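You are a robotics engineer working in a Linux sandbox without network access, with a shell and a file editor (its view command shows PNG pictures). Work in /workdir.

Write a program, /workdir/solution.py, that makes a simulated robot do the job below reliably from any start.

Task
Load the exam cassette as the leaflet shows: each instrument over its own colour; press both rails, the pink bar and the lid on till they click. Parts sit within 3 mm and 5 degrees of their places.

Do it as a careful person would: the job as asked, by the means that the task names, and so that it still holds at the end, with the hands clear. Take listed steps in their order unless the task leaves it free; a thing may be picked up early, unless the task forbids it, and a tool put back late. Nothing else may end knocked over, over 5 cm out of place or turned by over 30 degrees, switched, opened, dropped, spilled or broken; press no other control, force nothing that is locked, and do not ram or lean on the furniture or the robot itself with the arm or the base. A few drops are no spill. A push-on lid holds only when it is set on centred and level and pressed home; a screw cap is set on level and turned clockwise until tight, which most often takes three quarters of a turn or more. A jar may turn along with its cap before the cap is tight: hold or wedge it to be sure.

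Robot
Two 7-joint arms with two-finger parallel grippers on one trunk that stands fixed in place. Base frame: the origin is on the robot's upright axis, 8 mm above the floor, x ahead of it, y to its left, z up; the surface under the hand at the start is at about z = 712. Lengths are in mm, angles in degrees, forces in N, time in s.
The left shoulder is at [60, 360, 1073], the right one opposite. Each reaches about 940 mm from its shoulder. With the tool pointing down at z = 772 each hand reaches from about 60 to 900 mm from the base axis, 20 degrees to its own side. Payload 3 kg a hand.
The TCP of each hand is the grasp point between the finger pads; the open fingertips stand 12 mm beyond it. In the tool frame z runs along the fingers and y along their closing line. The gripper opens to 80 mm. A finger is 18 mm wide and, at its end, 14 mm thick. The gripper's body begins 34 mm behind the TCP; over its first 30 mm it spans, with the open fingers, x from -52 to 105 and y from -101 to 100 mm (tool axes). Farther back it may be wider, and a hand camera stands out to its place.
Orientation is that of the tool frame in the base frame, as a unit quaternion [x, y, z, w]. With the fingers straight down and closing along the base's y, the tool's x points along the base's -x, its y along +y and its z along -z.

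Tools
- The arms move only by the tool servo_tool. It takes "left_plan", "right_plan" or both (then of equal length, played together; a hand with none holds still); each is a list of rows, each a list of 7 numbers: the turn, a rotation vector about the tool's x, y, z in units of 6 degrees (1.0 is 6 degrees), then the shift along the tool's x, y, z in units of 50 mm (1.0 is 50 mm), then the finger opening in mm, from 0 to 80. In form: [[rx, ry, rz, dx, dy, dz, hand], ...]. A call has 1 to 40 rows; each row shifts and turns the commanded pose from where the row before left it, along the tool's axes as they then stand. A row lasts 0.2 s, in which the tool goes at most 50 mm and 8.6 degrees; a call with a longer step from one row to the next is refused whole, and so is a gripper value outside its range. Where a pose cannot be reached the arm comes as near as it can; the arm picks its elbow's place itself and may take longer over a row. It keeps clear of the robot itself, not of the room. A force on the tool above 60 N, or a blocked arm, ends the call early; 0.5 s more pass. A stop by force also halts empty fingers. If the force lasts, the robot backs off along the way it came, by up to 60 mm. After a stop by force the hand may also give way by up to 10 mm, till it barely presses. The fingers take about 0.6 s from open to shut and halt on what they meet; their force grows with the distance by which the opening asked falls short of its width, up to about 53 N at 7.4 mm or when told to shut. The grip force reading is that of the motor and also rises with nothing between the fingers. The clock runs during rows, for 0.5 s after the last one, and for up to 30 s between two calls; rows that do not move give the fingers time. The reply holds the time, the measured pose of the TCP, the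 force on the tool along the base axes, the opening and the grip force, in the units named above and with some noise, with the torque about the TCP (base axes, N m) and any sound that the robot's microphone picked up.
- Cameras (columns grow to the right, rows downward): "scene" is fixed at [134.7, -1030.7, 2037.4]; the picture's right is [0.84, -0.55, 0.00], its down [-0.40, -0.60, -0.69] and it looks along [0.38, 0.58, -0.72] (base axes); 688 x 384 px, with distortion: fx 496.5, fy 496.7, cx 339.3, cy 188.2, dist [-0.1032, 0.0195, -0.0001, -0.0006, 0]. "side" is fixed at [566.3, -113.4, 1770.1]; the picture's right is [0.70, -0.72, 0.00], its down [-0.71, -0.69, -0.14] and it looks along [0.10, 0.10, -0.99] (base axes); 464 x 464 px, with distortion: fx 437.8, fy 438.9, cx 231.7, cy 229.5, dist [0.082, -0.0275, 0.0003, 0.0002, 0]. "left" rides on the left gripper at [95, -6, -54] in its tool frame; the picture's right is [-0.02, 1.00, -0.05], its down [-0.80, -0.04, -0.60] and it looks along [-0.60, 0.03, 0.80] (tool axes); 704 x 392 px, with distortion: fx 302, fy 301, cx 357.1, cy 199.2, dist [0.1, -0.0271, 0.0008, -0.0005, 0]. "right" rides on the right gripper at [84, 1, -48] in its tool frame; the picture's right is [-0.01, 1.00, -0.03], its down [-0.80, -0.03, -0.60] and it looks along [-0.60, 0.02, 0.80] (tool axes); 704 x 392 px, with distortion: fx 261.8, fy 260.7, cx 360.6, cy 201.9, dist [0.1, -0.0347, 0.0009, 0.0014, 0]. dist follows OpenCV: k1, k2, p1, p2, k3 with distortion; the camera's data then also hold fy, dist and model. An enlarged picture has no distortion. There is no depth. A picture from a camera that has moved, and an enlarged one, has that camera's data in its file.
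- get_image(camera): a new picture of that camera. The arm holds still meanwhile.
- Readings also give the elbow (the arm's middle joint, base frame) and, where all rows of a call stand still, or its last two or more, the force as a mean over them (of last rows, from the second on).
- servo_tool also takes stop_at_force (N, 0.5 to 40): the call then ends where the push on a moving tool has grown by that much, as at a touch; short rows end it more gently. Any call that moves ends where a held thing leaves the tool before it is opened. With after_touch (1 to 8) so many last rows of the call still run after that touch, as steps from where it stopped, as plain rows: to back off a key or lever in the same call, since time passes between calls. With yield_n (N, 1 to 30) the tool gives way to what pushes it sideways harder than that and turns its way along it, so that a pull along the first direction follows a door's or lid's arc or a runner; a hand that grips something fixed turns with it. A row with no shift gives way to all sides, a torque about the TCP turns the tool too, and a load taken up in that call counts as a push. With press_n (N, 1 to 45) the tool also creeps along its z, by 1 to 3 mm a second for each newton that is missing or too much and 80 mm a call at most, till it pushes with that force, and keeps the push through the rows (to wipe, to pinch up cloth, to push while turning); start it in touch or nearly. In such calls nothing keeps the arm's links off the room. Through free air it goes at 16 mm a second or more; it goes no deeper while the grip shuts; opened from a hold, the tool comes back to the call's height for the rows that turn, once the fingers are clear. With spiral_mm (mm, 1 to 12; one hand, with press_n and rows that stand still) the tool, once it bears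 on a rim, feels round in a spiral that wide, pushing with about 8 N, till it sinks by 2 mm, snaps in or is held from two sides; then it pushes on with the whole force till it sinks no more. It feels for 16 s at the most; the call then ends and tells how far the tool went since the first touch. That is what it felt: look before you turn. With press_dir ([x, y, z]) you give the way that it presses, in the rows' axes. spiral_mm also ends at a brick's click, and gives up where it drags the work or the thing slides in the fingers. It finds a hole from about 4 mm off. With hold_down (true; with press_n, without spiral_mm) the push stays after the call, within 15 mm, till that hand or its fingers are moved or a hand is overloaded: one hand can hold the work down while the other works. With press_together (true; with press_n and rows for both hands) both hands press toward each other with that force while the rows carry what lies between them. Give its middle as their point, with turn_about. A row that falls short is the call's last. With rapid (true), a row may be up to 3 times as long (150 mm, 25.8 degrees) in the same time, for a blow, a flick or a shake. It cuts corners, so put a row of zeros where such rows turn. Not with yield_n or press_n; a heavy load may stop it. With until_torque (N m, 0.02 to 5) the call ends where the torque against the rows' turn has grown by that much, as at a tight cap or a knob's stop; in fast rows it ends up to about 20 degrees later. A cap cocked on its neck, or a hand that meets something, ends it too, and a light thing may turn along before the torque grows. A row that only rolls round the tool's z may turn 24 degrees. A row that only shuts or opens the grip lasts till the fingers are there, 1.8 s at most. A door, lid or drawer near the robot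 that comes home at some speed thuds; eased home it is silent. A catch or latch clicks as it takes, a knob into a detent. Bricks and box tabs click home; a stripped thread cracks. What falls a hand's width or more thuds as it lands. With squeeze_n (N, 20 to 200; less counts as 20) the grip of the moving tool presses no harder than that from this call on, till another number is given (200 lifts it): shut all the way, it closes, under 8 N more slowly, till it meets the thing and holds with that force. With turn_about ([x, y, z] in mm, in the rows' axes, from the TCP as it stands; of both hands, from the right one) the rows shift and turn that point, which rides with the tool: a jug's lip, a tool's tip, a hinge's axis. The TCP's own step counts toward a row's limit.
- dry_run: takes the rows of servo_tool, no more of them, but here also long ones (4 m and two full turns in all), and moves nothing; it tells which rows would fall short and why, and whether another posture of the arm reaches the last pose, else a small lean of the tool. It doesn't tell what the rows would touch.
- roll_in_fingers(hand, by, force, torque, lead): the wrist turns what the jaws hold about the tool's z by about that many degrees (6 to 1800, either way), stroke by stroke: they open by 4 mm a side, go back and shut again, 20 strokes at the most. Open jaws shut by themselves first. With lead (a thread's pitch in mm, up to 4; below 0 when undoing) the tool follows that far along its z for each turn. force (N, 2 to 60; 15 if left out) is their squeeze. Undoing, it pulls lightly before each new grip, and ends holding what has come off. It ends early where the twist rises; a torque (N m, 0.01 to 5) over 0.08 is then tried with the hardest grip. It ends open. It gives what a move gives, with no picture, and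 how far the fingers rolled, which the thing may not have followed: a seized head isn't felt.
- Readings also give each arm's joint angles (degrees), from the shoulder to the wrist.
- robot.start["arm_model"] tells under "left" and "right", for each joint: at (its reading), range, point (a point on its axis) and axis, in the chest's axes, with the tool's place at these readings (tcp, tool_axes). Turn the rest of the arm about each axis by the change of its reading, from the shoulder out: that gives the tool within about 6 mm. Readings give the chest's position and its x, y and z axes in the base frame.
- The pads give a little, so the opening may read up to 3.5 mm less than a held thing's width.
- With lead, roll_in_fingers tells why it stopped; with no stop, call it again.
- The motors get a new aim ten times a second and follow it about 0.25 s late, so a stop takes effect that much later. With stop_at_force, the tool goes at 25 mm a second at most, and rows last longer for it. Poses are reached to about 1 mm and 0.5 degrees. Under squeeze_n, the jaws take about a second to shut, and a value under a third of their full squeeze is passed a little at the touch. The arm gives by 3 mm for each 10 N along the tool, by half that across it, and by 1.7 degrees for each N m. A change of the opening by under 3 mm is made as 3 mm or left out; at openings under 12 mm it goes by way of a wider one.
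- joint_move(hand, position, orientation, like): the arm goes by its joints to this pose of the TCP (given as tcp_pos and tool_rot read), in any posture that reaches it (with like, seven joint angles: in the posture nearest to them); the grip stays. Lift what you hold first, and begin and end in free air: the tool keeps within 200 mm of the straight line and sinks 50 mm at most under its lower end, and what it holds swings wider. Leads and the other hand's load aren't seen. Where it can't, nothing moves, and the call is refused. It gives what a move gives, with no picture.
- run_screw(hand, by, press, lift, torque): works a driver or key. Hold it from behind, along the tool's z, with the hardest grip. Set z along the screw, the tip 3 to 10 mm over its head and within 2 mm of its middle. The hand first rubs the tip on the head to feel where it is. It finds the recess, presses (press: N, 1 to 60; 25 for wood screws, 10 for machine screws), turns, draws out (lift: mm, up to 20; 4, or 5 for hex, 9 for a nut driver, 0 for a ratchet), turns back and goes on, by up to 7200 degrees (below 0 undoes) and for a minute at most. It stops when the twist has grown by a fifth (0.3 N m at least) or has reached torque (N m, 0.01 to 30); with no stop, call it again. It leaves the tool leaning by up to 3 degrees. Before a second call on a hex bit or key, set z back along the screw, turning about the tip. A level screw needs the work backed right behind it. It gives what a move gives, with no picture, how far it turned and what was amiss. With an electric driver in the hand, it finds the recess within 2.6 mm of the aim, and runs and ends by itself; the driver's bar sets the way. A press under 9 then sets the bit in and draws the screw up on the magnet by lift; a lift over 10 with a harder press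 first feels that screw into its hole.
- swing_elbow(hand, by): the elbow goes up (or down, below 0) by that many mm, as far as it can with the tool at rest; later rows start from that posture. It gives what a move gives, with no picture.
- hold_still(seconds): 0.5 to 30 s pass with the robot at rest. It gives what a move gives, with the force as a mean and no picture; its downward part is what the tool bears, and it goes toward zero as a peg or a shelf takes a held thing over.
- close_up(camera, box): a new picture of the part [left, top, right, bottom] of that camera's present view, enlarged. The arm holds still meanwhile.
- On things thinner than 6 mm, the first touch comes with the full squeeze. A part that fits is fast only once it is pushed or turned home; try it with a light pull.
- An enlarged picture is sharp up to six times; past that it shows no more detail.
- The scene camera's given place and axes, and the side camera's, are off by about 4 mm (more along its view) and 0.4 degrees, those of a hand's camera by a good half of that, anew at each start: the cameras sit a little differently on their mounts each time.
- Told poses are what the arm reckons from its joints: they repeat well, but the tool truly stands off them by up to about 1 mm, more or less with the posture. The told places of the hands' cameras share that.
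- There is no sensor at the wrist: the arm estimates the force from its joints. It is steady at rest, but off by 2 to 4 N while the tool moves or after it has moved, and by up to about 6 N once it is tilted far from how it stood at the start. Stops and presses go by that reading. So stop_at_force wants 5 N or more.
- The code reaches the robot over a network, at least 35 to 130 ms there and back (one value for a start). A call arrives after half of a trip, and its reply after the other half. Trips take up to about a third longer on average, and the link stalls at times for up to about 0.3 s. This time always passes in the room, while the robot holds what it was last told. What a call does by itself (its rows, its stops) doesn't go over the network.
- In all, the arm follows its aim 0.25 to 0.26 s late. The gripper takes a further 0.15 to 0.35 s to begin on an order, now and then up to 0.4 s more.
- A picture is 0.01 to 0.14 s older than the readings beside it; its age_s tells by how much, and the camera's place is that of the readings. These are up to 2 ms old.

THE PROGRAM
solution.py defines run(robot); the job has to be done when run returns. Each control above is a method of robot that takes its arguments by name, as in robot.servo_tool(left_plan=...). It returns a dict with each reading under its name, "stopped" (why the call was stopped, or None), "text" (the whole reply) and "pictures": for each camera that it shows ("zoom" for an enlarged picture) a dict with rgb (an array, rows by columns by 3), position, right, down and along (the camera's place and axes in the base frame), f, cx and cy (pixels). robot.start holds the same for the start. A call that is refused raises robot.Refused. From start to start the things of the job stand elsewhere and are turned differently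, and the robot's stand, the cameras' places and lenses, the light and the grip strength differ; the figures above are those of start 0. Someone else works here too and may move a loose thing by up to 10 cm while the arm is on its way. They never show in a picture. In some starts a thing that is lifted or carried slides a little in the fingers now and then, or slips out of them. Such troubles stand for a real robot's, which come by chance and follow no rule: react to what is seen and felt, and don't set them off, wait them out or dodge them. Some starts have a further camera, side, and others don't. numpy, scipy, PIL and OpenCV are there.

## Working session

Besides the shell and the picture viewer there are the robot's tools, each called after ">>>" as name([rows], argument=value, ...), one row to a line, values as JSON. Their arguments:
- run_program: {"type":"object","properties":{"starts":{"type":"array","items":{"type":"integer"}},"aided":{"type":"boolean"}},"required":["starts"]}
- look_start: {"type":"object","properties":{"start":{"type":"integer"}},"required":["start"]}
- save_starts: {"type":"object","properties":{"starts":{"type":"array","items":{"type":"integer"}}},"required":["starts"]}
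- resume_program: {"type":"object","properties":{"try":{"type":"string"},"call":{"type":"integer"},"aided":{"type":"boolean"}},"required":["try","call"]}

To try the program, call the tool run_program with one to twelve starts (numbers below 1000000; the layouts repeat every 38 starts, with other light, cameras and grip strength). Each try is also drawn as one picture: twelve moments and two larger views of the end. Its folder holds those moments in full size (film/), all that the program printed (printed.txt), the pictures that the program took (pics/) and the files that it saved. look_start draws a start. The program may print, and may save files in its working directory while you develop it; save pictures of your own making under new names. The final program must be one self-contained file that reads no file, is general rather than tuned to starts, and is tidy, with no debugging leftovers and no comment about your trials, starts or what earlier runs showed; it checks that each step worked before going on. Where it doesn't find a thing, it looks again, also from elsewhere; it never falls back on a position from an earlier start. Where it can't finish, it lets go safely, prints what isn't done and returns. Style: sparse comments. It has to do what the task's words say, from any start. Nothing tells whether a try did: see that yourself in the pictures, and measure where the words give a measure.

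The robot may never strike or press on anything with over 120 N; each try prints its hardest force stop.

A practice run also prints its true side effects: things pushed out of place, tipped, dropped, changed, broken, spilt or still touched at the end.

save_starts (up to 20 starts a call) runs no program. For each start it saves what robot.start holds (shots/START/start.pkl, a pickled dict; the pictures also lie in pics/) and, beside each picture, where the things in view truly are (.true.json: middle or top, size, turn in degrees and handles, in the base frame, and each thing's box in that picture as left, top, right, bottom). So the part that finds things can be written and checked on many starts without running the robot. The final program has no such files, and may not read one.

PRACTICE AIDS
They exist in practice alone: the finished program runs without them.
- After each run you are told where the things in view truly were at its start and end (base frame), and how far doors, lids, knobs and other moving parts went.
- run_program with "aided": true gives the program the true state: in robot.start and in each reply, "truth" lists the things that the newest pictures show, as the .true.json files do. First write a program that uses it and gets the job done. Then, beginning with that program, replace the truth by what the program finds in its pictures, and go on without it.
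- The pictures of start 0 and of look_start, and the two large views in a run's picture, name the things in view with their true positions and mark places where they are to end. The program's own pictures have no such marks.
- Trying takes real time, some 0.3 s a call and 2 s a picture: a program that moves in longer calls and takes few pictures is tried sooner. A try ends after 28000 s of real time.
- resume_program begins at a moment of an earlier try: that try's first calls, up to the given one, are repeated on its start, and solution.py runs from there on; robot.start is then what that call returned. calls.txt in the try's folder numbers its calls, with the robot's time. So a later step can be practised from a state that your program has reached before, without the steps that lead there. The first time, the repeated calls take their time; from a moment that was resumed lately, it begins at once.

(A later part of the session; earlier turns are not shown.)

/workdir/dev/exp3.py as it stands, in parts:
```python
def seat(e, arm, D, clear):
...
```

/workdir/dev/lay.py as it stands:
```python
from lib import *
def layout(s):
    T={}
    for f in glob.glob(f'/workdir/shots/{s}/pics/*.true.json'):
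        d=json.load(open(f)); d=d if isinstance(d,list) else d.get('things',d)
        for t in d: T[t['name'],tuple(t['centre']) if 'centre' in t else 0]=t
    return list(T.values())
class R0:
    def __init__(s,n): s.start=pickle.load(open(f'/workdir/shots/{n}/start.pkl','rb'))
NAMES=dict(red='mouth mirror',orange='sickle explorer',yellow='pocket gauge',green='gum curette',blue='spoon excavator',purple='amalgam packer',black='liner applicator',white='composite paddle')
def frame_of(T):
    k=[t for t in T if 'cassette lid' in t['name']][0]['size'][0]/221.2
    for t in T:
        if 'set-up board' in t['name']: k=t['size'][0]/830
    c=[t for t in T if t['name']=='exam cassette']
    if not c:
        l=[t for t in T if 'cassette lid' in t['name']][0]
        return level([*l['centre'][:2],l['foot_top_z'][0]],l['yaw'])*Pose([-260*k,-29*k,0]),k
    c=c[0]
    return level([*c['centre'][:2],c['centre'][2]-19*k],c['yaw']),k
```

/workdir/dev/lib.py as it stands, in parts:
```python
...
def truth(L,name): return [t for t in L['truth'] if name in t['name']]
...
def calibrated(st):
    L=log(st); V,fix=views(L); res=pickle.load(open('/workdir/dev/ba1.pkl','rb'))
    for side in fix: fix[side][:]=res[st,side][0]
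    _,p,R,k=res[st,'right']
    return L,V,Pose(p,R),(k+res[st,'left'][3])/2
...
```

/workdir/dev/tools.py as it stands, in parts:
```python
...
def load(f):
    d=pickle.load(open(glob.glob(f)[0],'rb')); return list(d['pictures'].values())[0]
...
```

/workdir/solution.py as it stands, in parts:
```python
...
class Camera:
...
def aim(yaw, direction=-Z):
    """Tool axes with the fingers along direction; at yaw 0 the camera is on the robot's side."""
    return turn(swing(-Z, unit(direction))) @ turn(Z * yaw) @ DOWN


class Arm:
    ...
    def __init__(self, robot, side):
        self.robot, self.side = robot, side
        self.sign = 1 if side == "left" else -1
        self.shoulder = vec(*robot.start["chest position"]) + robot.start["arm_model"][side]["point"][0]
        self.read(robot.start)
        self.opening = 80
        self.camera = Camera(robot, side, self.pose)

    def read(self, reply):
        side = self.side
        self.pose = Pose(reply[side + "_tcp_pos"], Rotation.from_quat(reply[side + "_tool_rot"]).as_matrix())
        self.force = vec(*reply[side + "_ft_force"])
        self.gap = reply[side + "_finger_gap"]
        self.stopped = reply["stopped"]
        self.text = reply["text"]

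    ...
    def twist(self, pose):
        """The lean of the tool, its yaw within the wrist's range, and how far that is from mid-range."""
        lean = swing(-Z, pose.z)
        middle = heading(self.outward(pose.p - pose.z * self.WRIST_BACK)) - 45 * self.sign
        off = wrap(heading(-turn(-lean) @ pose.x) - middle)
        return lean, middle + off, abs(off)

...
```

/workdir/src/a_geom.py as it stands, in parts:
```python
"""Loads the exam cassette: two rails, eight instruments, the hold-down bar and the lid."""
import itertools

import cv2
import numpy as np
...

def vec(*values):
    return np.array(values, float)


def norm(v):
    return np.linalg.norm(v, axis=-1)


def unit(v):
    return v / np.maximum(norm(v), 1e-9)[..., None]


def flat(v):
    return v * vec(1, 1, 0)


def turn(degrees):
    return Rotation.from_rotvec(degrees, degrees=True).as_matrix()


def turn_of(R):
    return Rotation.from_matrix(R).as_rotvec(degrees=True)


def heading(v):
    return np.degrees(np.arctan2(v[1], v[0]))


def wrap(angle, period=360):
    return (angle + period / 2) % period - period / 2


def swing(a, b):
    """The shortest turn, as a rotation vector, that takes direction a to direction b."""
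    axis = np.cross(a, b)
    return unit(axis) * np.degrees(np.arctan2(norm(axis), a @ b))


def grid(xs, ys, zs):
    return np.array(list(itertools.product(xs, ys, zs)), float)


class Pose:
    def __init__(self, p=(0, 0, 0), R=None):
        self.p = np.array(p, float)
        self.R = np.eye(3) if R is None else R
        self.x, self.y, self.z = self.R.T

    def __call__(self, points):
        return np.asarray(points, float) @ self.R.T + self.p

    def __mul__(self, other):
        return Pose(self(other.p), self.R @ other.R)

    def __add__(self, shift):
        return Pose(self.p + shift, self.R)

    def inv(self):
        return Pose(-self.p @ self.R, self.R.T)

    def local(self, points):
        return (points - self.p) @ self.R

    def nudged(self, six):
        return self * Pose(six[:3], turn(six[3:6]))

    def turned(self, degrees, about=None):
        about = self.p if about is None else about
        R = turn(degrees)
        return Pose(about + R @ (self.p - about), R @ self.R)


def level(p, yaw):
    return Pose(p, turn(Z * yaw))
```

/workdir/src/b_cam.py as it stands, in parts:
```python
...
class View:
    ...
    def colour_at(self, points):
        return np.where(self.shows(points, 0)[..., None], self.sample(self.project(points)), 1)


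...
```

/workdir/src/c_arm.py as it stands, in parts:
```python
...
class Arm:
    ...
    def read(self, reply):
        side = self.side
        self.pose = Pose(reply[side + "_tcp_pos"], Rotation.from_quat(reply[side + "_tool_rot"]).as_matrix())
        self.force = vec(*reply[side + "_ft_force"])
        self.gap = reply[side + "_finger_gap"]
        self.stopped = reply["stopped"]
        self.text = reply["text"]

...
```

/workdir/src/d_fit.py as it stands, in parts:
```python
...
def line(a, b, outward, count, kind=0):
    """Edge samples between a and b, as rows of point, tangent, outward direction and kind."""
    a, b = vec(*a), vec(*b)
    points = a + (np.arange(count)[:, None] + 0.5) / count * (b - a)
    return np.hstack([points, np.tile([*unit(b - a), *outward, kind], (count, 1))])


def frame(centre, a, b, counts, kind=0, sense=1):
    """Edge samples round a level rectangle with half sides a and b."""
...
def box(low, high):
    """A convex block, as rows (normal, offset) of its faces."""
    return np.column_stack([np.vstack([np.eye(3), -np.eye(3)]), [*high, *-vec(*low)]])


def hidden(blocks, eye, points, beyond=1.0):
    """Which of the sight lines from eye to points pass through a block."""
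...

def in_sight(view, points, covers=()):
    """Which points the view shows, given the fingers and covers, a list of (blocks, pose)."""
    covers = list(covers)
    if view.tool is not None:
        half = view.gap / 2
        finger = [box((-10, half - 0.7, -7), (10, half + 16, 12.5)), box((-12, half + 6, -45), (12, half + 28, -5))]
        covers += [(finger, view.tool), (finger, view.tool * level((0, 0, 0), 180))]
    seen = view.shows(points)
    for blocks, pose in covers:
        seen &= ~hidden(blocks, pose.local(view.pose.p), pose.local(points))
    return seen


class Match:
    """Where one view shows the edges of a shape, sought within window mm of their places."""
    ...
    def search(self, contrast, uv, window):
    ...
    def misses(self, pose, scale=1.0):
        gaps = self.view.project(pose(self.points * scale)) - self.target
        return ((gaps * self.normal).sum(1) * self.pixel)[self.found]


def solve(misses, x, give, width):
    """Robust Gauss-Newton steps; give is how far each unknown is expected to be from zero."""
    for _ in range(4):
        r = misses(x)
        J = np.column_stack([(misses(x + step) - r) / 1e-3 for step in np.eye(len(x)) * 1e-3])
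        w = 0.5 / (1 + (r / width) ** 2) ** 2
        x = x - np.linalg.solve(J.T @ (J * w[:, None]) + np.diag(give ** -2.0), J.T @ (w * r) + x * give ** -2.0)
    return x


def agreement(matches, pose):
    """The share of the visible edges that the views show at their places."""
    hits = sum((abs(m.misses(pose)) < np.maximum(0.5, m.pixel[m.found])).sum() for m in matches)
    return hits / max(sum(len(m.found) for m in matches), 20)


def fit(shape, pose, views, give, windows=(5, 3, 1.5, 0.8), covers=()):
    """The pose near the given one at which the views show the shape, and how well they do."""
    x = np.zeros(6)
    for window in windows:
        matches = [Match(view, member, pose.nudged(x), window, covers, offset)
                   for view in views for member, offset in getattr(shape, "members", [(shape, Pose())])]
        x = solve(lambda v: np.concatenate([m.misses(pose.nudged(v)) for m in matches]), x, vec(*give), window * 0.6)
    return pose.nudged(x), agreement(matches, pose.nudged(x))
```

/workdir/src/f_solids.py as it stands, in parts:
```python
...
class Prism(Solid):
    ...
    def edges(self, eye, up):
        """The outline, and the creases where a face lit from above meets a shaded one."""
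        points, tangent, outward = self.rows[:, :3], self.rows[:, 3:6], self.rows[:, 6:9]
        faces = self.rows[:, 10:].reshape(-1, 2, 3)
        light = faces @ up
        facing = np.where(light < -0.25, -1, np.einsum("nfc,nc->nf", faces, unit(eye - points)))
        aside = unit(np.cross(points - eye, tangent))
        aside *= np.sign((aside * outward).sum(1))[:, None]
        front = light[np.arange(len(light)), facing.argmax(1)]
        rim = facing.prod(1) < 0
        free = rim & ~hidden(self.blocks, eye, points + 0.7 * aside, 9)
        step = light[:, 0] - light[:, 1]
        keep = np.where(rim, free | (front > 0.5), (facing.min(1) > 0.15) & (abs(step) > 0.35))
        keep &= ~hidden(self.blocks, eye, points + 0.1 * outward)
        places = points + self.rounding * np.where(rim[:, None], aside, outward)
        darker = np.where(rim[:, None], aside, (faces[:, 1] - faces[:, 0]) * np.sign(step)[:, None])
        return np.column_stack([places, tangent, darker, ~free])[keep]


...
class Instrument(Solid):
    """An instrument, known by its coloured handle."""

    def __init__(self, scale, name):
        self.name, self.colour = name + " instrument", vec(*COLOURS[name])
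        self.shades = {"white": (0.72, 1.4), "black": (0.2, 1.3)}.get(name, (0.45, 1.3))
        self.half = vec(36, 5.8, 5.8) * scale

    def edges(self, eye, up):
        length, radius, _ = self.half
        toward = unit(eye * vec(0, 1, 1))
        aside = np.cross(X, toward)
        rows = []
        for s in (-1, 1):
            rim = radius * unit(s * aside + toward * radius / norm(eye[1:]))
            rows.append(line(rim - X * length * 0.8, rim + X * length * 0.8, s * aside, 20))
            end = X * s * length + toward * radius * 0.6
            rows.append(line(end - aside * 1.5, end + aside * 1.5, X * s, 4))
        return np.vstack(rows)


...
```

View /workdir/out/a.png

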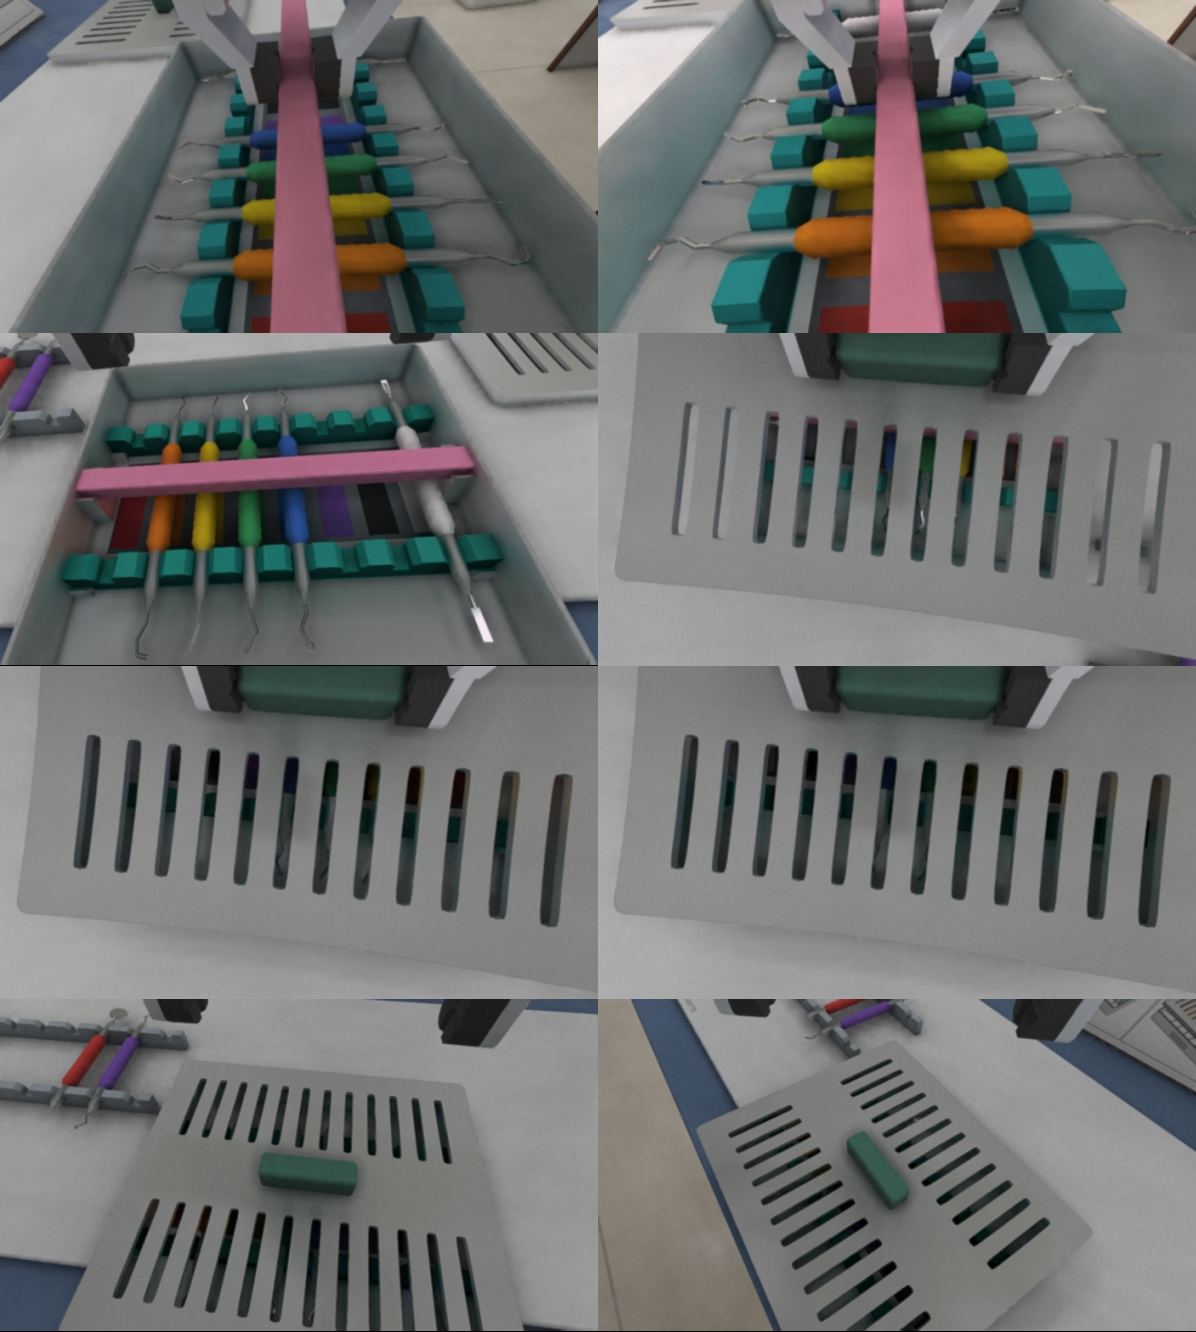

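```bash
cd /workdir; mkdir -p old; cp -r src old/src1; rm src/e_shapes.py src/f_solids.py
cat > src/e_parts.py <<'E'
# ---------------------------------------------------------------- the kit (mm at scale 1)

COLOURS = {"red": (0.90, 0.24, 0.26), "orange": (1.20, 0.70, 0.28), "yellow": (1.25, 1.10, 0.28),
           "green": (0.35, 0.85, 0.50), "blue": (0.32, 0.58, 1.10), "purple": (0.70, 0.48, 1.00),
           "black": (0.20, 0.20, 0.21), "white": (1.25, 1.25, 1.27)}
PALETTE = np.array(list(COLOURS.values()))
SLOTS = (np.arange(8) - 3.5) * 24
RAIL_Y, FLOOR, RIM = 42.5, 4.0, 38.0
HALF_TURN = level((0, 0, 0), 180)


class Marks:
    """Edges on a surface; steps gives, for each kind, the change of colour toward the inside."""

    def __init__(self, rows, scale=1.0, steps=None):
        self.rows, self.steps = np.vstack(rows), steps
        self.rows[:, :3] *= scale

    def edges(self, eye, up):
        return self.rows

    def contrast(self, view, pose):
        if self.steps is None:
            return lambda inner, outer, kind, fine: norm(inner - outer)
        return lambda inner, outer, kind, fine: ((inner - outer) * unit(self.steps)[kind][:, None]).sum(-1)


class Slots(Marks):
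    def edges(self, eye, up):
        return self.rows[((eye - self.rows[:, :3]) * self.rows[:, 6:9]).sum(1) > -8]


def finger_pads(gap):
    rows = []
    for s in (-1, 1):
        y = s * (gap / 2 + vec(1.5, 7, 8, 8.7, 9.8))
        rows += [line((8.7, y[4], -4), (8.7, y[4], 6), Y * s, 14), line((-6, y[3], -5.6), (6, y[3], -5.6), Y * s, 10),
                 line((8.7, y[0], 9.5), (8.7, y[2], 9.5), Z, 8), line((-8.7, y[0], -5.6), (-8.7, y[1], -5.6), -Z, 8)]
    return Marks(rows, steps=-np.ones((1, 3)))


class Part:
    """A part, known by the coloured body that the fingers take: they close along its y, and its z is up."""
    OUTLINE, LIT_OUTLINE, CREASE = range(3)
    shades = (0.35, 1.35)
    rolls = (0,)
    turns = (Pose(), HALF_TURN)
    squeeze, play, distance = 200, 14, 240
    clicks, clicked, seated = True, False, False
    pose = seat = None

    def __init__(self, scale, seats):
        self.scale = scale
        self.half = vec(*self.size) * scale
        self.stand = self.half[2]
        self.seats = [level(vec(*place) * scale, yaw) for *place, yaw in seats]
        self.members = [(self, Pose())]
        self.hull = cloud(-self.half, self.half)

    def off_colour(self, rgb, colour=None, shades=None):
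        colour = self.colour if colour is None else colour
        shade = np.clip(rgb @ colour / (colour @ colour), *(shades or self.shades))
        return norm(rgb - shade[..., None] * colour)

    def likeness(self, rgb):
        return np.exp(-(self.off_colour(rgb) / (0.17 * norm(rgb) + 0.03)) ** 2)

    def spine(self, pose):
        return pose(np.outer(np.linspace(-0.9, 0.9, 41), self.half * (self.half == self.half.max())))

    def contrast(self, view, pose):
        body = view.colour_at(self.spine(pose))
        body = body[self.likeness(body) > 0.2]
        colour = unit(np.median(body, 0)) * np.percentile(norm(body), 75) if len(body) > 5 else self.colour

        def contrast(inner, outer, kind, fine):
            outlines = [self.off_colour(outer, colour, shades) - self.off_colour(inner, colour, shades) * (1 if fine else 1.6)
                        for shades in (self.shades, (0.85, 1.5))]
            return np.choose(kind[:, None], [*outlines, (inner - outer)[..., 1]])
        return contrast

    def settled(self, pose):
        """The plainest of the poses in which the part looks the same."""
        return pose * HALF_TURN if self.pose is not None and pose.x @ self.pose.x < 0 else pose


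class Prism(Part):
    """A body made of convex outlines in x and z, drawn out along y."""
    rounding = 0

    def __init__(self, scale, seats):
        super().__init__(scale, seats)
        outline, pieces = self.profile()
        w = self.half[1] - self.rounding
        self.blocks = []
        for piece in pieces:
            corners, normals = self.sides(piece)
            faces = np.column_stack([normals, (corners * normals).sum(1)])
            self.blocks.append(np.vstack([faces, [*Y, w], [*-Y, w]]) - vec(0, 0, 0, 0.1))
        rows = []
        corners, normals = self.sides(outline)
        for a, b, n, before in zip(corners, np.roll(corners, -1, 0), normals, np.roll(normals, 1, 0)):
            runs = [(a + Y * w * s, b + Y * w * s, Y * s) for s in (-1, 1)]
            if np.cross(n, before) @ Y > 0:
                runs.append((a - Y * w, a + Y * w, before))
            for start, end, other in runs:
                samples = line(start, end, unit(n + other), int(norm(end - start) / 5) + 1)
                rows.append(np.hstack([samples, np.tile([*n, *other], (len(samples), 1))]))
        self.rows = np.vstack(rows)

    def profile(self):
        outline = vec((-1, -1), (1, -1), (1, 1), (-1, 1)) * (self.half[::2] - self.rounding)
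        return outline, [outline]

    @staticmethod
    def sides(outline):
        corners = np.insert(np.array(outline, float), 1, 0, axis=1)
        return corners, unit(np.cross(Y, np.roll(corners, -1, 0) - corners))

    def edges(self, eye, up):
        """The outline, and the creases where a face lit from above meets a shaded one."""
        points, tangent, outward = self.rows[:, :3], self.rows[:, 3:6], self.rows[:, 6:9]
        faces = self.rows[:, 10:].reshape(-1, 2, 3)
        light = faces @ up
        facing = np.where(light < -0.25, -1, np.einsum("nfc,nc->nf", faces, unit(eye - points)))
        aside = unit(np.cross(points - eye, tangent))
        aside *= np.sign((aside * outward).sum(1))[:, None]
        lit = light[np.arange(len(light)), facing.argmax(1)] > 0.5
        rim = facing.prod(1) < 0
        free = rim & ~hidden(self.blocks, eye, points + 0.6 * aside, 9)
        step = light[:, 0] - light[:, 1]
        keep = np.where(rim, free | lit, (facing.min(1) > 0.15) & (abs(step) > 0.35))
        keep &= ~hidden(self.blocks, eye, points)
        places = points + self.rounding * np.where(rim[:, None], aside, outward)
        darker = np.where(rim[:, None], aside, (faces[:, 1] - faces[:, 0]) * np.sign(step)[:, None])
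        kind = np.where(free, np.where(lit, self.LIT_OUTLINE, self.OUTLINE), self.CREASE)
        return np.column_stack([places, tangent, darker, kind])[keep]


class Rail(Prism):
    name, colour, size = "rail", vec(0.14, 0.72, 0.72), (103, 6, 9.5)
    rolls = (0, 90, -90, 115, -115, 180)
    depth, holds = 5, (0, 24, -24, 48, -48)

    def __init__(self, scale):
        super().__init__(scale, [(0, y, FLOOR + 9.5, 0) for y in (RAIL_Y, -RAIL_Y)])

    def profile(self):
        notch = vec((7, 9.5), (4, 5.5), (4, 0.5), (-4, 0.5), (-4, 5.5), (-7, 9.5))
        top = np.vstack([[(103, 0.5), (103, 5.5), (103, 9.5)], *[notch + (x, 0) for x in SLOTS[::-1]],
                         [(-103, 9.5), (-103, 5.5), (-103, 0.5)]]) * self.scale
        foot = vec((-103, -9.5), (103, -9.5)) * self.scale
        return [*foot, *top[2:-2]], [[*foot, top[0], top[-1]], *top.reshape(-1, 6, 2)]


class Bar(Prism):
    name, colour, size = "pink bar", vec(1.1, 0.62, 0.82), (103, 7, 5.5)
    rounding, rolls = 1.2, (0, 90, 25, -25)
    depth, holds = 2.5, (32, 45, 0)

    def __init__(self, scale):
        super().__init__(scale, [(0, 0, 29.5, 0)])

    def settled(self, pose):
        return super().settled(pose.turned(pose.x * 180) if pose.z[2] < 0 else pose)


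class Lid(Prism):
    name, colour, size = "lid", vec(0.42, 0.70, 0.62), (7, 28, 9)
    rounding, play = 2.5, 20
    depth, holds = 6.5, (0,)

    def __init__(self, scale):
        super().__init__(scale, [(0, 0, RIM + 12, 90)])
        slots = [frame((x, y, -9), 26.7, 2.8, (5, 2)) for x in (-49.8, 49.8) for y in np.arange(-88, 89, 16)]
        self.members.append((Slots(slots, scale), Pose()))
        self.stand = 19 * scale
        self.hull = np.vstack([self.hull, cloud(vec(-96.5, -110.5, -19) * scale, vec(96.5, 110.5, -9) * scale, 10)])


class Instrument(Part):
    size = (36, 5.8, 5.8)
    squeeze, play, distance, clicks = 30, 7, 160, False
    depth, holds = 3.5, (0, 18, -18)

    def __init__(self, scale, colour, slot):
        super().__init__(scale, [(slot, 0, FLOOR + 13.4, 90)])
        self.name, self.colour = colour + " instrument", vec(*COLOURS[colour])
        self.shades = {"white": (0.72, 1.4), "black": (0.2, 1.3)}.get(colour, (0.45, 1.3))
        shaft = vec(78, 3, 3) * scale
        self.blocks = [box(-self.half, self.half), box(-shaft, shaft)]
        self.hull = np.vstack([self.hull, cloud(-shaft, shaft)])

    def edges(self, eye, up):
        length, radius, _ = self.half
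        toward = unit(eye * vec(0, 1, 1))
        aside = np.cross(X, toward)
        rows = []
        for s in (-1, 1):
            rim = radius * unit(s * aside + toward * radius / norm(eye[1:]))
            rows.append(line(rim - X * length * 0.8, rim + X * length * 0.8, s * aside, 20))
            end = X * s * length + toward * radius * 0.6
            shoulder = X * s * length * 0.87 + toward * radius
            end = max(end, shoulder, key=lambda point: s * unit(point - eye)[0])
            rows.append(line(end - aside * 1.5, end + aside * 1.5, X * s, 5))
        return np.vstack(rows)

    def settled(self, pose):
        return super().settled(Pose(pose.p, axes(pose.x, Z)))


class Cassette:
    """The open cassette with what has been put into it. Its origin is under the middle of its floor."""

    def __init__(self, pose, scale, order):
        self.pose, self.scale, self.order = pose, scale, order
        self.contents = []
        a, b, h = vec(107, 93, RIM) * scale
        sides = [((-a, -b, 0), (a, 3 - b, h)), ((-a, b - 3, 0), (a, b, h)), ((-a, -b, 0), (3 - a, b, h)),
                 ((a - 3, -b, 0), (a, b, h)), ((-a, -10, 0), (12 - a, 10, h - 6)), ((a - 12, -10, 0), (a, 10, h - 6))]
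        self.blocks = [box(*side) for side in sides]
        self.hull = np.vstack([cloud((*low[:2], high[2]), high) for low, high in sides])

    def is_free(self, place):
        return all(norm(flat(part.seat.p - place)) > 5 for part in self.contents)

    @property
    def members(self):
        rows = [frame((x, 0, FLOOR), 8.05, 27.05, (2, 7), i) for i, x in enumerate(SLOTS) if self.is_free(X * x * self.scale)]
        for y in (-RAIL_Y, RAIL_Y):
            if self.is_free(Y * y * self.scale):
                rows += [frame((0, y, FLOOR), 93, 6.4, (14, 1), 8), frame((0, y, FLOOR), 90.8, 4.2, (14, 1), 8, -1)]
        steps = np.vstack([PALETTE[self.order] - vec(0.70, 0.73, 0.77), vec(-0.6, -0.1, -0.1)])
        printed = [(Marks(rows, self.scale, steps), Pose())] if rows else []
        return printed + [(part, part.seat) for part in self.contents if part.clicks]

    def covers(self, pose):
        return [(self.blocks, pose)] + [(part.blocks, pose * part.seat) for part in self.contents]


E
cat > src/f_find.py <<'E'
# ---------------------------------------------------------------- searching pictures

CELL = 2


def ground_map(view, centre, reach):
    """The view as seen from straight above, on the level of centre."""
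    steps = np.arange(-reach, reach + 1, CELL)
    points = centre + steps[None, :, None] * X + steps[:, None, None] * Y
    return points, view.colour_at(points)


def crossing(views, points):
    """The point nearest to the sight lines from the views through the points, and its distance from them."""
    across = [np.eye(3) - np.outer(ray, ray) for ray in unit(np.array(points) - [view.pose.p for view in views])]
    point = np.linalg.lstsq(sum(across), sum(a @ p for a, p in zip(across, points)), rcond=None)[0]
    return point, max(norm(a @ (point - p)) for a, p in zip(across, points))


def spot_strip(view, centre, reach):
    """The empty cassette, if the view shows its row of eight colours."""
    points, rgb = ground_map(view, centre + Z * FLOOR, reach)
    labels = (unit(rgb) @ unit(PALETTE[:7]).T).argmax(-1)
    blobs = []
    for label in range(6):
        _, _, stats, middles = cv2.connectedComponentsWithStats((labels == label).astype(np.uint8))
        areas = stats[:, cv2.CC_STAT_AREA] * CELL ** 2
        blobs += [points[0, 0] + vec(*middle, 0) * CELL for middle in middles[(areas > 400) & (areas < 1400)]]
    samples = SLOTS[:, None, None] * X + grid((-4, 4), (-20, 0, 20), [FLOOR])
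    best, least = None, 0.33
    for a, b in itertools.permutations(blobs, 2):
        apart = int(round(norm(b - a) / 23.2))
        scale = norm(b - a) / max(apart, 1) / 24
        if apart < 2 or b[1] > a[1] or not 0.85 < scale < 1.1:
            continue
        for first in range(8 - apart):
            pose = level(a - unit(b - a) * SLOTS[first] * scale - Z * FLOOR, heading(b - a))
            colours = view.colour_at(pose(samples * scale))
            costs = norm(colours[:, :, None] * PALETTE.mean() / colours.mean() - PALETTE).mean(1)
            slots, order = linear_sum_assignment(costs)
            if costs[slots, order].mean() < least:
                best, least = Cassette(pose, scale, order), costs[slots, order].mean()
    return best


def spot(view, part, centre, reach, count=3):
    """Level poses, with scores, at which the view shows a streak of the part's colour and size."""
    points, rgb = ground_map(view, centre, reach)
    like = part.likeness(rgb).astype(np.float32)
    _, width, length = np.sort(part.half)
    end, flank = int(length / CELL), int(round((1.6 * width + 0.5) / CELL))
    middle = ((len(like) - 1) / 2,) * 2
    scores, yaws = np.zeros_like(like), np.zeros_like(like)
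    for yaw in np.arange(0, 180, 280 / length):
        matrix = cv2.getRotationMatrix2D(middle, yaw, 1)
        turned = cv2.warpAffine(like, matrix, like.shape)
        body, cap = cv2.blur(turned, (2 * end + 1, 3)), cv2.blur(turned, (7, 5))
        beside = np.maximum(np.roll(body, flank, 0), np.roll(body, -flank, 0))
        beyond = np.maximum(np.roll(cap, end + 5, 1), np.roll(cap, -end - 5, 1))
        score = cv2.warpAffine(body - 0.8 * beside - 0.4 * beyond, matrix, like.shape, flags=cv2.WARP_INVERSE_MAP)
        yaws[score > scores] = yaw
        scores = np.maximum(scores, score)
    found = []
    while len(found) < count and scores.max() > 0.12:
        peak = np.unravel_index(scores.argmax(), scores.shape)
        found.append((scores[peak], level(points[peak], yaws[peak] + 90 * (part.half[1] == length))))
        scores[(abs(level(points[peak], yaws[peak]).local(points)) < (1.3 * length, 16, 1)).all(-1)] = 0
    return found


def guesses(part, views, centre, reach):
    """Rough poses of the part from the streaks that two views have in common."""
    pairs = itertools.product(*[spot(view, part, centre, reach) for view in views])
    for (_, a), (_, b) in sorted(pairs, key=lambda pair: -pair[0][0] - pair[1][0]):
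        b = b * HALF_TURN if a.x @ b.x < 0 else b
        middle, gap = crossing(views, [a.p, b.p])
        if gap < 12 and abs(middle[2] - centre[2]) < 45 and a.x @ b.x > 0.85:
            back, front = (crossing(views, [a(X * x), b(X * x)])[0] for x in (-part.half[0], part.half[0]))
            for roll, along in itertools.product(part.rolls, (a.x + b.x, front - back)):
                yield Pose(middle, axes(along, Z) @ turn(X * roll))


E
python3 - <<'E'
s=open('src/a_geom.py').read()
s=s.replace('''class Pose:''','''def cloud(low, high, spacing=4):
    """Points all over the top and the bottom of a box."""
    xs, ys = (np.linspace(low[i], high[i], int((high[i] - low[i]) / spacing) + 2) for i in (0, 1))
    return grid(xs, ys, {low[2], high[2]})


def axes(x, z):
    """Axes with x as given and z as near to the given one as it can be."""
    y = unit(np.cross(z, x))
    return np.column_stack([unit(x), y, np.cross(unit(x), y)])


class Pose:''')
open('src/a_geom.py','w').write(s)
s=open('src/d_fit.py').read()
a=s.index('def fit(')
s=s[:a]+'''def match_all(shape, pose, views, window, covers=()):
    covers = [*covers, *shape.covers(pose)] if hasattr(shape, "covers") else covers
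    return [Match(view, member, pose, window, covers, offset) for view in views for member, offset in shape.members]


def fit(shape, poses, views, give, covers=(), enough=0.8, windows=(6, 4, 2.5, 1.5, 0.8)):
    """The pose at which the views show the shape best, sought from each of poses, and how well they do."""
    best, most = None, 0
    for pose in poses:
        x = np.zeros(6)
        for window in windows:
            matches = match_all(shape, pose.nudged(x), views, window, covers)
            x = solve(lambda v: all_misses(matches, pose.nudged(v)), x, vec(*give), window * 0.6)
        share = agreement(matches, pose.nudged(x))
        if share > most + 0.02:
            best, most = pose.nudged(x), share
        if most >= enough:
            break
    return best, most


'''
s=s.replace('''def solve(''','''def all_misses(matches, pose, scale=1.0):
    return np.concatenate([match.misses(pose, scale) for match in matches])


def solve(''')
open('src/d_fit.py','w').write(s)
E
cat > dev/m6.py <<'E'
from lay import *
import time
for st in (0,1,4,13,19,20,28,45):
    L,V,C,k=calibrated(st)
    out=[]
    for v in V[:5]:
        c=spot_strip(v,vec(750,-100,725),450)
        out.append('none' if c is None else f'{C.local(c.pose.p)[:2].round()} {c.scale/k:.2f} {"" if list(c.order)==list(range(8)) else c.order}')
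    print(st,*out)
    out=[]
    for name,part in [('notched',Rail(k)),('hold-down',Bar(k)),('cassette lid',Lid(k))]+[(n,Instrument(k,c,0)) for c,n in NAMES.items()]:
        v=V[-2] if isinstance(part,Instrument) else V[0]
        r=spot(v,part,C(vec(0,-60,19 if 'lid' in name else 11)),480)
        out.append(part.name[:4]+':'+','.join(f'{s:.2f}'+('*' if any(norm(flat(p.p-t['centre']))<18 for t in truth(L,name)) else '') for s,p in r))
    print('   ',*out)
    parts=[t for t in L['truth'] if 'rail' in t['name'] or 'bar' in t['name']]; out=[]
    for i,t in enumerate(parts):
        W=V[7+2*i:9+2*i]; S=Rail(k) if 'rail' in t['name'] else Bar(k); t0=time.time()
        P,a=fit(S,guesses(S,W,vec(*t['centre'][:2],C.p[2]+8),160),W,(9,9,9,15,8,8))
        out.append('none' if P is None else f"{a:.2f} {np.round(P.p-t['centre'],1)} {np.degrees(np.arccos(P.z[2])):.0f}/{t['tilt']} {time.time()-t0:.1f}s;")
    print('   ',*out)
E
export OMP_NUM_THREADS=1; time python3 dev/m6.py
```

```text
0 [ 0. -4.] 0.99  [-2. -3.] 0.97  [ 0. -6.] 0.97  [ 3. -2.] 0.97  [ 0. -3.] 0.97 
    rail:0.92*,0.89*,0.22 pink:0.54*,0.21,0.14 lid:0.34,0.25,0.24 red :0.77*,0.14,0.14 oran:0.87*,0.39,0.26 yell:0.90*,0.38,0.15 gree:0.78*,0.14,0.12 blue:0.83*,0.15,0.15 purp:0.75* blac:0.87*,0.63,0.41 whit:0.87*,0.75,0.37
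    0.99 [-0.2  0.3  0.3] 90/90 0.2s; 0.95 [-0.6  0.6  0.3] 0/0 0.1s; 0.98 [-0.2  0.1  0.1] 1/0 0.1s;
1 [0. 6.] 1.02  [2. 1.] 1.04  [-2.  8.] 1.04  [-4.  1.] 1.03  [-0.  4.] 1.04 
    rail:0.87*,0.76,0.19 pink:0.70*,0.14,0.13 lid:0.39*,0.22,0.22 red :0.79*,0.14,0.13 oran:0.90*,0.45,0.38 yell:0.92*,0.50,0.17 gree:0.82*,0.13,0.13 blue:0.87*,0.14,0.14 purp:0.73*,0.12 blac:0.88*,0.38,0.33 whit:0.93*,0.81,0.29
    0.87 [0.8 0.  1.1] 89/90 0.2s; 0.91 [1.3 0.6 0.6] 1/0 0.1s; 0.85 [-0.3  0.6  1.6] 9/9 0.1s;
4 [ 1. -1.] 0.99  [-1. -1.] 0.99  [ 1. -2.] 0.99  [ 1. -0.] 0.99  [ 0. -1.] 0.99 
    rail:0.91*,0.21,0.20 pink:0.52* lid:0.44*,0.28,0.24 red :0.55*,0.13 oran:0.87*,0.41,0.28 yell:0.83*,0.36,0.15 gree:0.81*,0.12,0.12 blue:0.75*,0.16,0.13 purp:0.72* blac:0.84*,0.39,0.38 whit:0.94*,0.80,0.32
    0.90 [-0.1  0.5 -0.2] 1/0 0.1s; 0.93 [38.7 -8.4  7.7] 1/0 0.1s; 0.99 [-0.2 -0.1  0.3] 0/0 0.1s;
13 [-2.  3.] 1.01  [2. 2.] 1.03  [-1.  6.] 1.03  [-3.  2.] 1.03  [-0.  3.] 1.04 
    rail:0.88*,0.71*,0.19 pink:0.44*,0.20 lid:0.35*,0.22,0.22 red :0.88*,0.16,0.14 oran:0.93*,0.40,0.30 yell:0.84*,0.32,0.14 gree:0.86*,0.14,0.13 blue:0.87*,0.20,0.15 purp:0.76* blac:0.88*,0.43,0.40 whit:0.95*,0.73,0.32
    0.94 [-0.1  0.4  0.3] 1/0 0.1s; 0.94 [28.9 54.8  7.3] 1/113 0.1s; 1.00 [0.5 0.1 1.1] 1/0 0.1s;
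19 [ 1. -0.] 1.00  [-0. -0.] 1.00  [ 0. -0.] 1.00  [ 0. -0.] 1.00  [-0. -0.] 1.00 
    rail:0.92*,0.82*,0.23 pink:0.63*,0.23,0.13 lid:0.29,0.26*,0.25 red :0.86*,0.18,0.14 oran:0.94*,0.32,0.30 yell:0.81*,0.29,0.13 gree:0.82*,0.13,0.12 blue:0.93*,0.16,0.16 purp:0.75*,0.12 blac:0.88*,0.67,0.39 whit:0.94*,0.73,0.38
    0.85 [86.9 24.4  8.8] 2/119 0.6s; 0.83 [-0.3  0.5  0.5] 0/0 0.1s; 0.96 [ 0.4  1.3 -0.5] 1/0 0.1s;
20 [ 0. -2.] 1.00  [-1. -0.] 0.99  [ 0. -2.] 0.99  [1. 0.] 1.00  [0. 0.] 0.99 
    rail:0.70*,0.49*,0.16 pink:0.76*,0.15 lid:0.33*,0.30,0.27 red :0.79*,0.14,0.13 oran:0.94*,0.43,0.36 yell:0.91*,0.42,0.16 gree:0.79*,0.14,0.13 blue:0.93*,0.19,0.17 purp:0.72*,0.14,0.13 blac:0.86*,0.33,0.28 whit:0.91*,0.77,0.38
    0.89 [-0.  -0.3  1.6] 1/0 0.1s; 0.89 [ 0.7 -0.7  1.2] 1/0 0.1s; 0.95 [1.  0.3 1.2] 1/0 0.1s;
28 [ 4. -4.] 0.98  [-1. -3.] 0.97  [ 1. -5.] 0.97  [ 3. -1.] 0.97  [ 1. -4.] 0.96 
    rail:0.80*,0.78*,0.21 pink:0.55*,0.15 lid:0.32,0.25*,0.24 red :0.88*,0.26,0.17 oran:0.88*,0.53,0.16 yell:0.84*,0.20,0.13 gree:0.81*,0.14,0.13 blue:0.91*,0.17,0.15 purp:0.76*,0.12 blac:0.87*,0.34,0.31 whit:0.93*,0.76,0.42
    0.96 [ 0.9  0.8 -0.2] 91/90 0.3s; 0.92 [0.9 0.6 0.4] 2/0 0.1s; 0.93 [0.1 0.8 0.2] 2/0 0.1s;
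45 [ 3. -4.] 0.99  [-1. -4.] 0.97  [ 1. -7.] 0.97  [ 4. -1.] 0.97  [ 1. -6.] 0.96 
    rail:0.80*,0.78*,0.19 pink:0.57*,0.27,0.21 lid:0.36,0.26*,0.23 red :0.64* oran:0.82*,0.41,0.40 yell:0.92*,0.38,0.15 gree:0.73*,0.12 blue:0.86*,0.16,0.14 purp:0.73* blac:0.87*,0.41,0.32 whit:0.91*,0.69,0.33
    0.92 [46.7  1.6  1. ] 1/0 0.1s; 0.84 [-47.8  -1.8   1.1] 0/0 0.1s; 0.98 [-0.5  0.5  0.7] 3/0 0.1s;
real	0m14.294s
user	0m15.742s
sys	0m0.912s
```

```bash
cd /workdir; cat > src/c_arm.py <<'E'
# ---------------------------------------------------------------- arms

TIP = 12.2
FACING_DOWN = turn(X * 180)
HAND = [((-32, -101, -110), (32, 101, -34)), ((-52, -25, -110), (112, 25, -34))]
HAND_CORNERS = np.vstack([grid(*zip(*block)) for block in HAND])


class Stuck(Exception):
    pass


class Mishap(Exception):
    """A step went wrong in a way that calls for another look and another try."""


def aim(yaw, direction=-Z):
    """Tool axes with the fingers along direction; at yaw 0 the camera is on the robot's side."""
    return turn(swing(-Z, unit(direction))) @ turn(Z * (yaw + 180)) @ FACING_DOWN


def clearance(tool, opening, points):
    """About how far the hand stays from the nearest of the points."""
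    points = tool.local(points)
    points[:, 1] = abs(points[:, 1])
    blocks = finger(opening) + [box(*block) for block in HAND]
    return min((points @ block[:, :3].T - block[:, 3]).max(1).min() for block in blocks)


class Arm:
    STRETCH = 712
    WRIST_BACK, WRIST_ASIDE = 207, 88

    def __init__(self, robot, side):
        self.robot, self.side = robot, side
        self.sign = 1 if side == "left" else -1
        self.shoulder = vec(*robot.start["chest position"]) + robot.start["arm_model"][side]["point"][0]
        self.rest = Pose((450, 450 * self.sign, 950), aim(0))
        self.opening, self.load, self.hold, self.clicked = 80, None, None, False
        self.read(robot.start)
        self.camera = Camera(robot, side, self.pose)

    def read(self, reply):
        side = self.side
        self.pose = Pose(reply[side + "_tcp_pos"], Rotation.from_quat(reply[side + "_tool_rot"]).as_matrix())
        self.gap, self.stopped = reply[side + "_finger_gap"], reply["stopped"]
        self.clicked |= bool(re.search("heard:.*(snap|click)", reply["text"]))

    def shoot(self, points=None):
        return self.camera.shoot(self.pose, self.gap, points)

    def outward(self, p):
        return unit(flat(p - self.shoulder))

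    def twist(self, pose):
        """The lean of the tool, its yaw within the wrist's range, and how far that is from mid-range."""
        lean = swing(-Z, pose.z)
        middle = heading(self.outward(pose.p - pose.z * self.WRIST_BACK)) - 45 * self.sign
        off = wrap(heading(-turn(-lean) @ pose.x) - middle)
        return lean, middle + off, abs(off)

    def strain(self, pose):
        """How awkward a tool pose is for this arm; infinite if it is out of reach."""
        to_shoulder = pose.local(self.shoulder) + Z * self.WRIST_BACK
        slack = self.STRETCH - np.hypot(to_shoulder[2], norm(to_shoulder[:2]) - self.WRIST_ASIDE)
        twist = self.twist(pose)[2] if slack > 0 else 180
        return max(0, 1 - slack / 16) * 3 + (twist / 150) ** 4 if twist < 152 else np.inf

    def view_pose(self, target, distance, yaw, floor, lean=0):
        """The least awkward tool pose whose camera sees target, with its strain."""
        sight = self.camera.mount.p + distance * turn(-Y * 31) @ Z
        options = []
        for extra in range(0, 50, 5):
            R = aim(yaw, self.outward(target) * np.tan(np.radians(lean + extra)) - Z)
            pose = self.raised(Pose(target - R @ sight, R), floor)
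            options.append((self.strain(pose) + extra / 10, pose))
        return min(options, key=first)

    def raised(self, pose, floor):
        outline = [HAND_CORNERS, grid((-9, 9), (-self.opening / 2 - 15, self.opening / 2 + 15), [TIP])]
        if self.load:
            outline.append(self.hold(self.load.hull))
        return pose + Z * max(0, floor - pose(np.vstack(outline))[:, 2].min())

    def path(self, a, b, step):
        (lean0, yaw0, _), (lean1, yaw1, _) = self.twist(a), self.twist(b)
        count = int(max(norm(b.p - a.p) / step, np.hypot(norm(lean1 - lean0), yaw1 - yaw0) / 6.5)) + 1
        return [Pose(a.p + t * (b.p - a.p), turn(lean0 + t * (lean1 - lean0)) @ aim(yaw0 + t * (yaw1 - yaw0)))
                for t in np.arange(1, count + 1) / count]

    def follow(self, poses, **options):
        steps = [a.inv() * b for a, b in zip([self.pose, *poses], poses)]
        rows = [[float(v) for v in (*turn_of(step.R) / 6, *step.p / 50, self.opening)] for step in steps]
        for start in range(0, len(rows), 40):
            self.read(self.robot.servo_tool(**{self.side + "_plan": rows[start:start + 40]}, **options))
            if self.stopped:
                break
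        if self.load and (self.gap < 5 or re.search("left|slip|lost", (self.stopped or "").replace("left hand", ""))):
            part, self.load = self.load, None
            part.pose = level((*(self.pose * self.hold).p[:2], part.pose.p[2]), heading((self.pose * self.hold).x))
            raise Mishap(f"the {part.name} slipped out")

    def move(self, pose, step=15):
        self.follow(self.path(self.pose, pose, step) + [pose])

    def travel(self, pose, floor):
        """Goes to pose, with the hand and its load above floor on the way."""
        up, over = self.raised(self.pose, floor), self.raised(pose, floor)
        across = [self.raised(p, floor) for p in self.path(up, over, 25 if self.load else 36)]
        self.follow(self.path(self.pose, up, 15) + [up] + across + self.path(over, pose, 15) + [pose])
        if self.stopped or norm(self.pose.p - pose.p) > 8:
            raise Mishap(f"the {self.side} arm fell short")

    def settle(self, pose):
        for _ in range(3):
            if norm(self.pose.p - pose.p) > 0.5 or norm(turn_of(self.pose.R.T @ pose.R)) > 0.25:
                self.move(pose, 10)

    def feel(self, pose, step=5):
        """Goes toward pose until something pushes back; tells how far from it the tool ends."""
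        way = unit(pose.p - self.pose.p)
        self.follow(self.path(self.pose, pose, step), stop_at_force=7)
        return (pose.p - self.pose.p) @ way

    def press(self, force):
        self.follow([self.pose] * 10, press_n=force, press_dir=[float(v) for v in -self.pose.R[2]])

    def fingers(self, opening, squeeze=200):
        self.opening, self.load = min(opening, 80), None
        self.follow([self.pose] * 3, squeeze_n=squeeze)


E
python3 - <<'E'
s=open('src/a_geom.py').read()
s=s.replace("import itertools\n","import itertools\nimport re\n").replace('''def vec(''','''def first(items):
    return items[0]


def vec(''')
s=s.replace('''def level(p, yaw):''','''def level(p, yaw):''')
open('src/a_geom.py','w').write(s)
s=open('src/d_fit.py').read()
a=s.index("def in_sight"); b=s.index("    seen = view.shows")
s=s[:a]+'''def finger(opening):
    """The blocks of the finger on the tool's +y side."""
    y = opening / 2
    taper = [*unit(vec(0, 1, 0.55)), unit(vec(0, 1, 0.55)) @ vec(0, y + 15, -6)]
    return [box((-9, y - 0.7, -7), (9, y + 15, TIP)), np.vstack([box((-11, y + 6, -45), (11, y + 27, -5)), taper])]


def in_sight(view, points, covers=()):
    """Which points the view shows, given the fingers and covers, a list of (blocks, pose)."""
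    if view.tool is not None:
        blocks = [block + vec(0, 0, 0, 0.7) for block in finger(view.gap)]
        covers = [*covers, (blocks, view.tool), (blocks, view.tool * HALF_TURN)]
'''+s[b:]
a=s.index("    for pose in poses:"); b=s.index("        if most >= enough")
s=s[:a]+'''    for pose in poses:
        upright = Pose(pose.p, axes(pose.x, Z))
        roll, x = upright.inv() * pose, np.zeros(6)
        for window in windows:
            matches = match_all(shape, pose, views, window, covers)
            x = solve(lambda v: all_misses(matches, upright.nudged(v) * roll), x, vec(*give), window * 0.6)
            pose = upright.nudged(x) * roll
        share = agreement(matches, pose)
        if share > most + 0.02:
            best, most = pose, share
'''+s[b:]
open('src/d_fit.py','w').write(s)
s=open('src/a_geom.py').read().rstrip()+'\n\n\nHALF_TURN = level((0, 0, 0), 180)\n\n\n'; open('src/a_geom.py','w').write(s)
s=open('src/e_parts.py').read().replace("HALF_TURN = level((0, 0, 0), 180)\n","")
s=s.replace('''        return np.exp(-(self.off_colour(rgb) / (0.17 * norm(rgb) + 0.03)) ** 2)''','''        return np.exp(-(self.off_colour(rgb) / (self.tolerance * norm(rgb) + 0.03)) ** 2)''')
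s=s.replace("    shades = (0.35, 1.35)\n","    shades, tolerance = (0.35, 1.35), 0.17\n")
s=s.replace("rounding, rolls = 1.2, (0, 90, 25, -25)","rounding, tolerance, rolls = 1.2, 0.13, (0, 90, 25, -25)").replace("rounding, play = 2.5, 20","rounding, tolerance, play = 2.5, 0.11, 20")
s=s.replace('''self.pose.x < 0 else pose
''','''self.pose.x < 0 else pose

    def grasps(self, pose, holds=None):
        """Ways to take the part from above, as (cost, tool pose, width), the plainest first."""
        face = max((pose.z, -pose.z, pose.y, -pose.y), key=lambda normal: normal[2])
        width, height = self.half[1:] if abs(face @ pose.z) > 0.5 else self.half[:0:-1]
        roll = swing(face, axes(pose.x, Z)[:, 2])
        options = []
        for share, way, tilt, (rank, hold) in itertools.product((0, 0.35, 0.7, 1) if norm(roll) > 4 else (1,), (1, -1),
                                                                range(-42, 43, 7), enumerate(holds or self.holds)):
            over = Pose(pose.p, axes(pose.x * way, turn(roll * share) @ face))
            grip = Pose((hold * self.scale, 0, TIP - min(self.depth, height - 2)), FACING_DOWN @ turn(Y * tilt))
            options.append((abs(tilt) / 10 + 0.6 * rank + share * norm(roll) / 8, over * grip, 2 * width))
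        return sorted(options, key=first)
''',1)
s=s.replace("pose = seat = None","pose = origin = seat = None").replace("clicks, clicked, seated = True, False, False","clicks, clicked = True, False")
open('src/e_parts.py','w').write(s)
s=open('src/f_find.py').read()
s=s.replace("for first in range(8 - apart)","for slot in SLOTS[:8 - apart]").replace("SLOTS[first]","slot")
s=s.replace("np.maximum(np.roll(body, flank, 0), np.roll(body, -flank, 0))","(np.roll(body, flank, 0) + np.roll(body, -flank, 0)) / 2").replace("0.8 * beside","beside")
s=s.replace("int(round((1.6 * width + 0.5) / CELL))","int(round((2.2 * width - 2.5) / CELL))")
s=s.replace("key=lambda pair: -pair[0][0] - pair[1][0])","key=lambda pair: sum(norm(pose.p - centre) / 100 - score for score, pose in pair))")
open('src/f_find.py','w').write(s)
E
cat > src/g_job.py <<'E'
# ---------------------------------------------------------------- knowing where things are

FREE, PLANAR, IN_HAND = (9, 9, 9, 15, 8, 8), (9, 9, 0.01, 0.01, 0.01, 5), (6, 0.5, 3, 1, 6, 0.7)


class Bench:
    """The two arms, and what their cameras have shown of the kit."""

    def __init__(self, robot):
        self.arms = [Arm(robot, "right"), Arm(robot, "left")]
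        self.busy, self.cassette, self.home, self.parts = None, None, None, []
        self.floor = 800

    def other(self, arm):
        return self.arms[arm is self.arms[0]]

    def go(self, arm, pose):
        if self.busy is not arm:
            self.other(arm).travel(self.other(arm).rest, self.floor)
            self.busy = arm
        arm.travel(pose, self.floor)

    def look(self, targets, distance, yaws):
        """One view of each target, all taken by the arm and from the side that suit best."""
        options = []
        for arm, yaw in itertools.product(self.arms, yaws):
            strains, poses = zip(*[arm.view_pose(target, distance, yaw, self.floor) for target in targets])
            change = abs(arm.twist(arm.pose)[1] - arm.twist(poses[0])[1]) / 200 + (arm is not self.busy)
            options.append((max(strains) + change + norm(targets[0] - arm.shoulder) / 150, arm, poses))
        strain, arm, poses = min(options, key=first)
        views = []
        for pose in poses if strain < np.inf else ():
            arm.opening = 80
            self.go(arm, pose)
            views.append(arm.shoot())
        return views

    def loose(self, but=None):
        return [part for part in self.parts if part.pose is not None and part.seat is None and part is not but]

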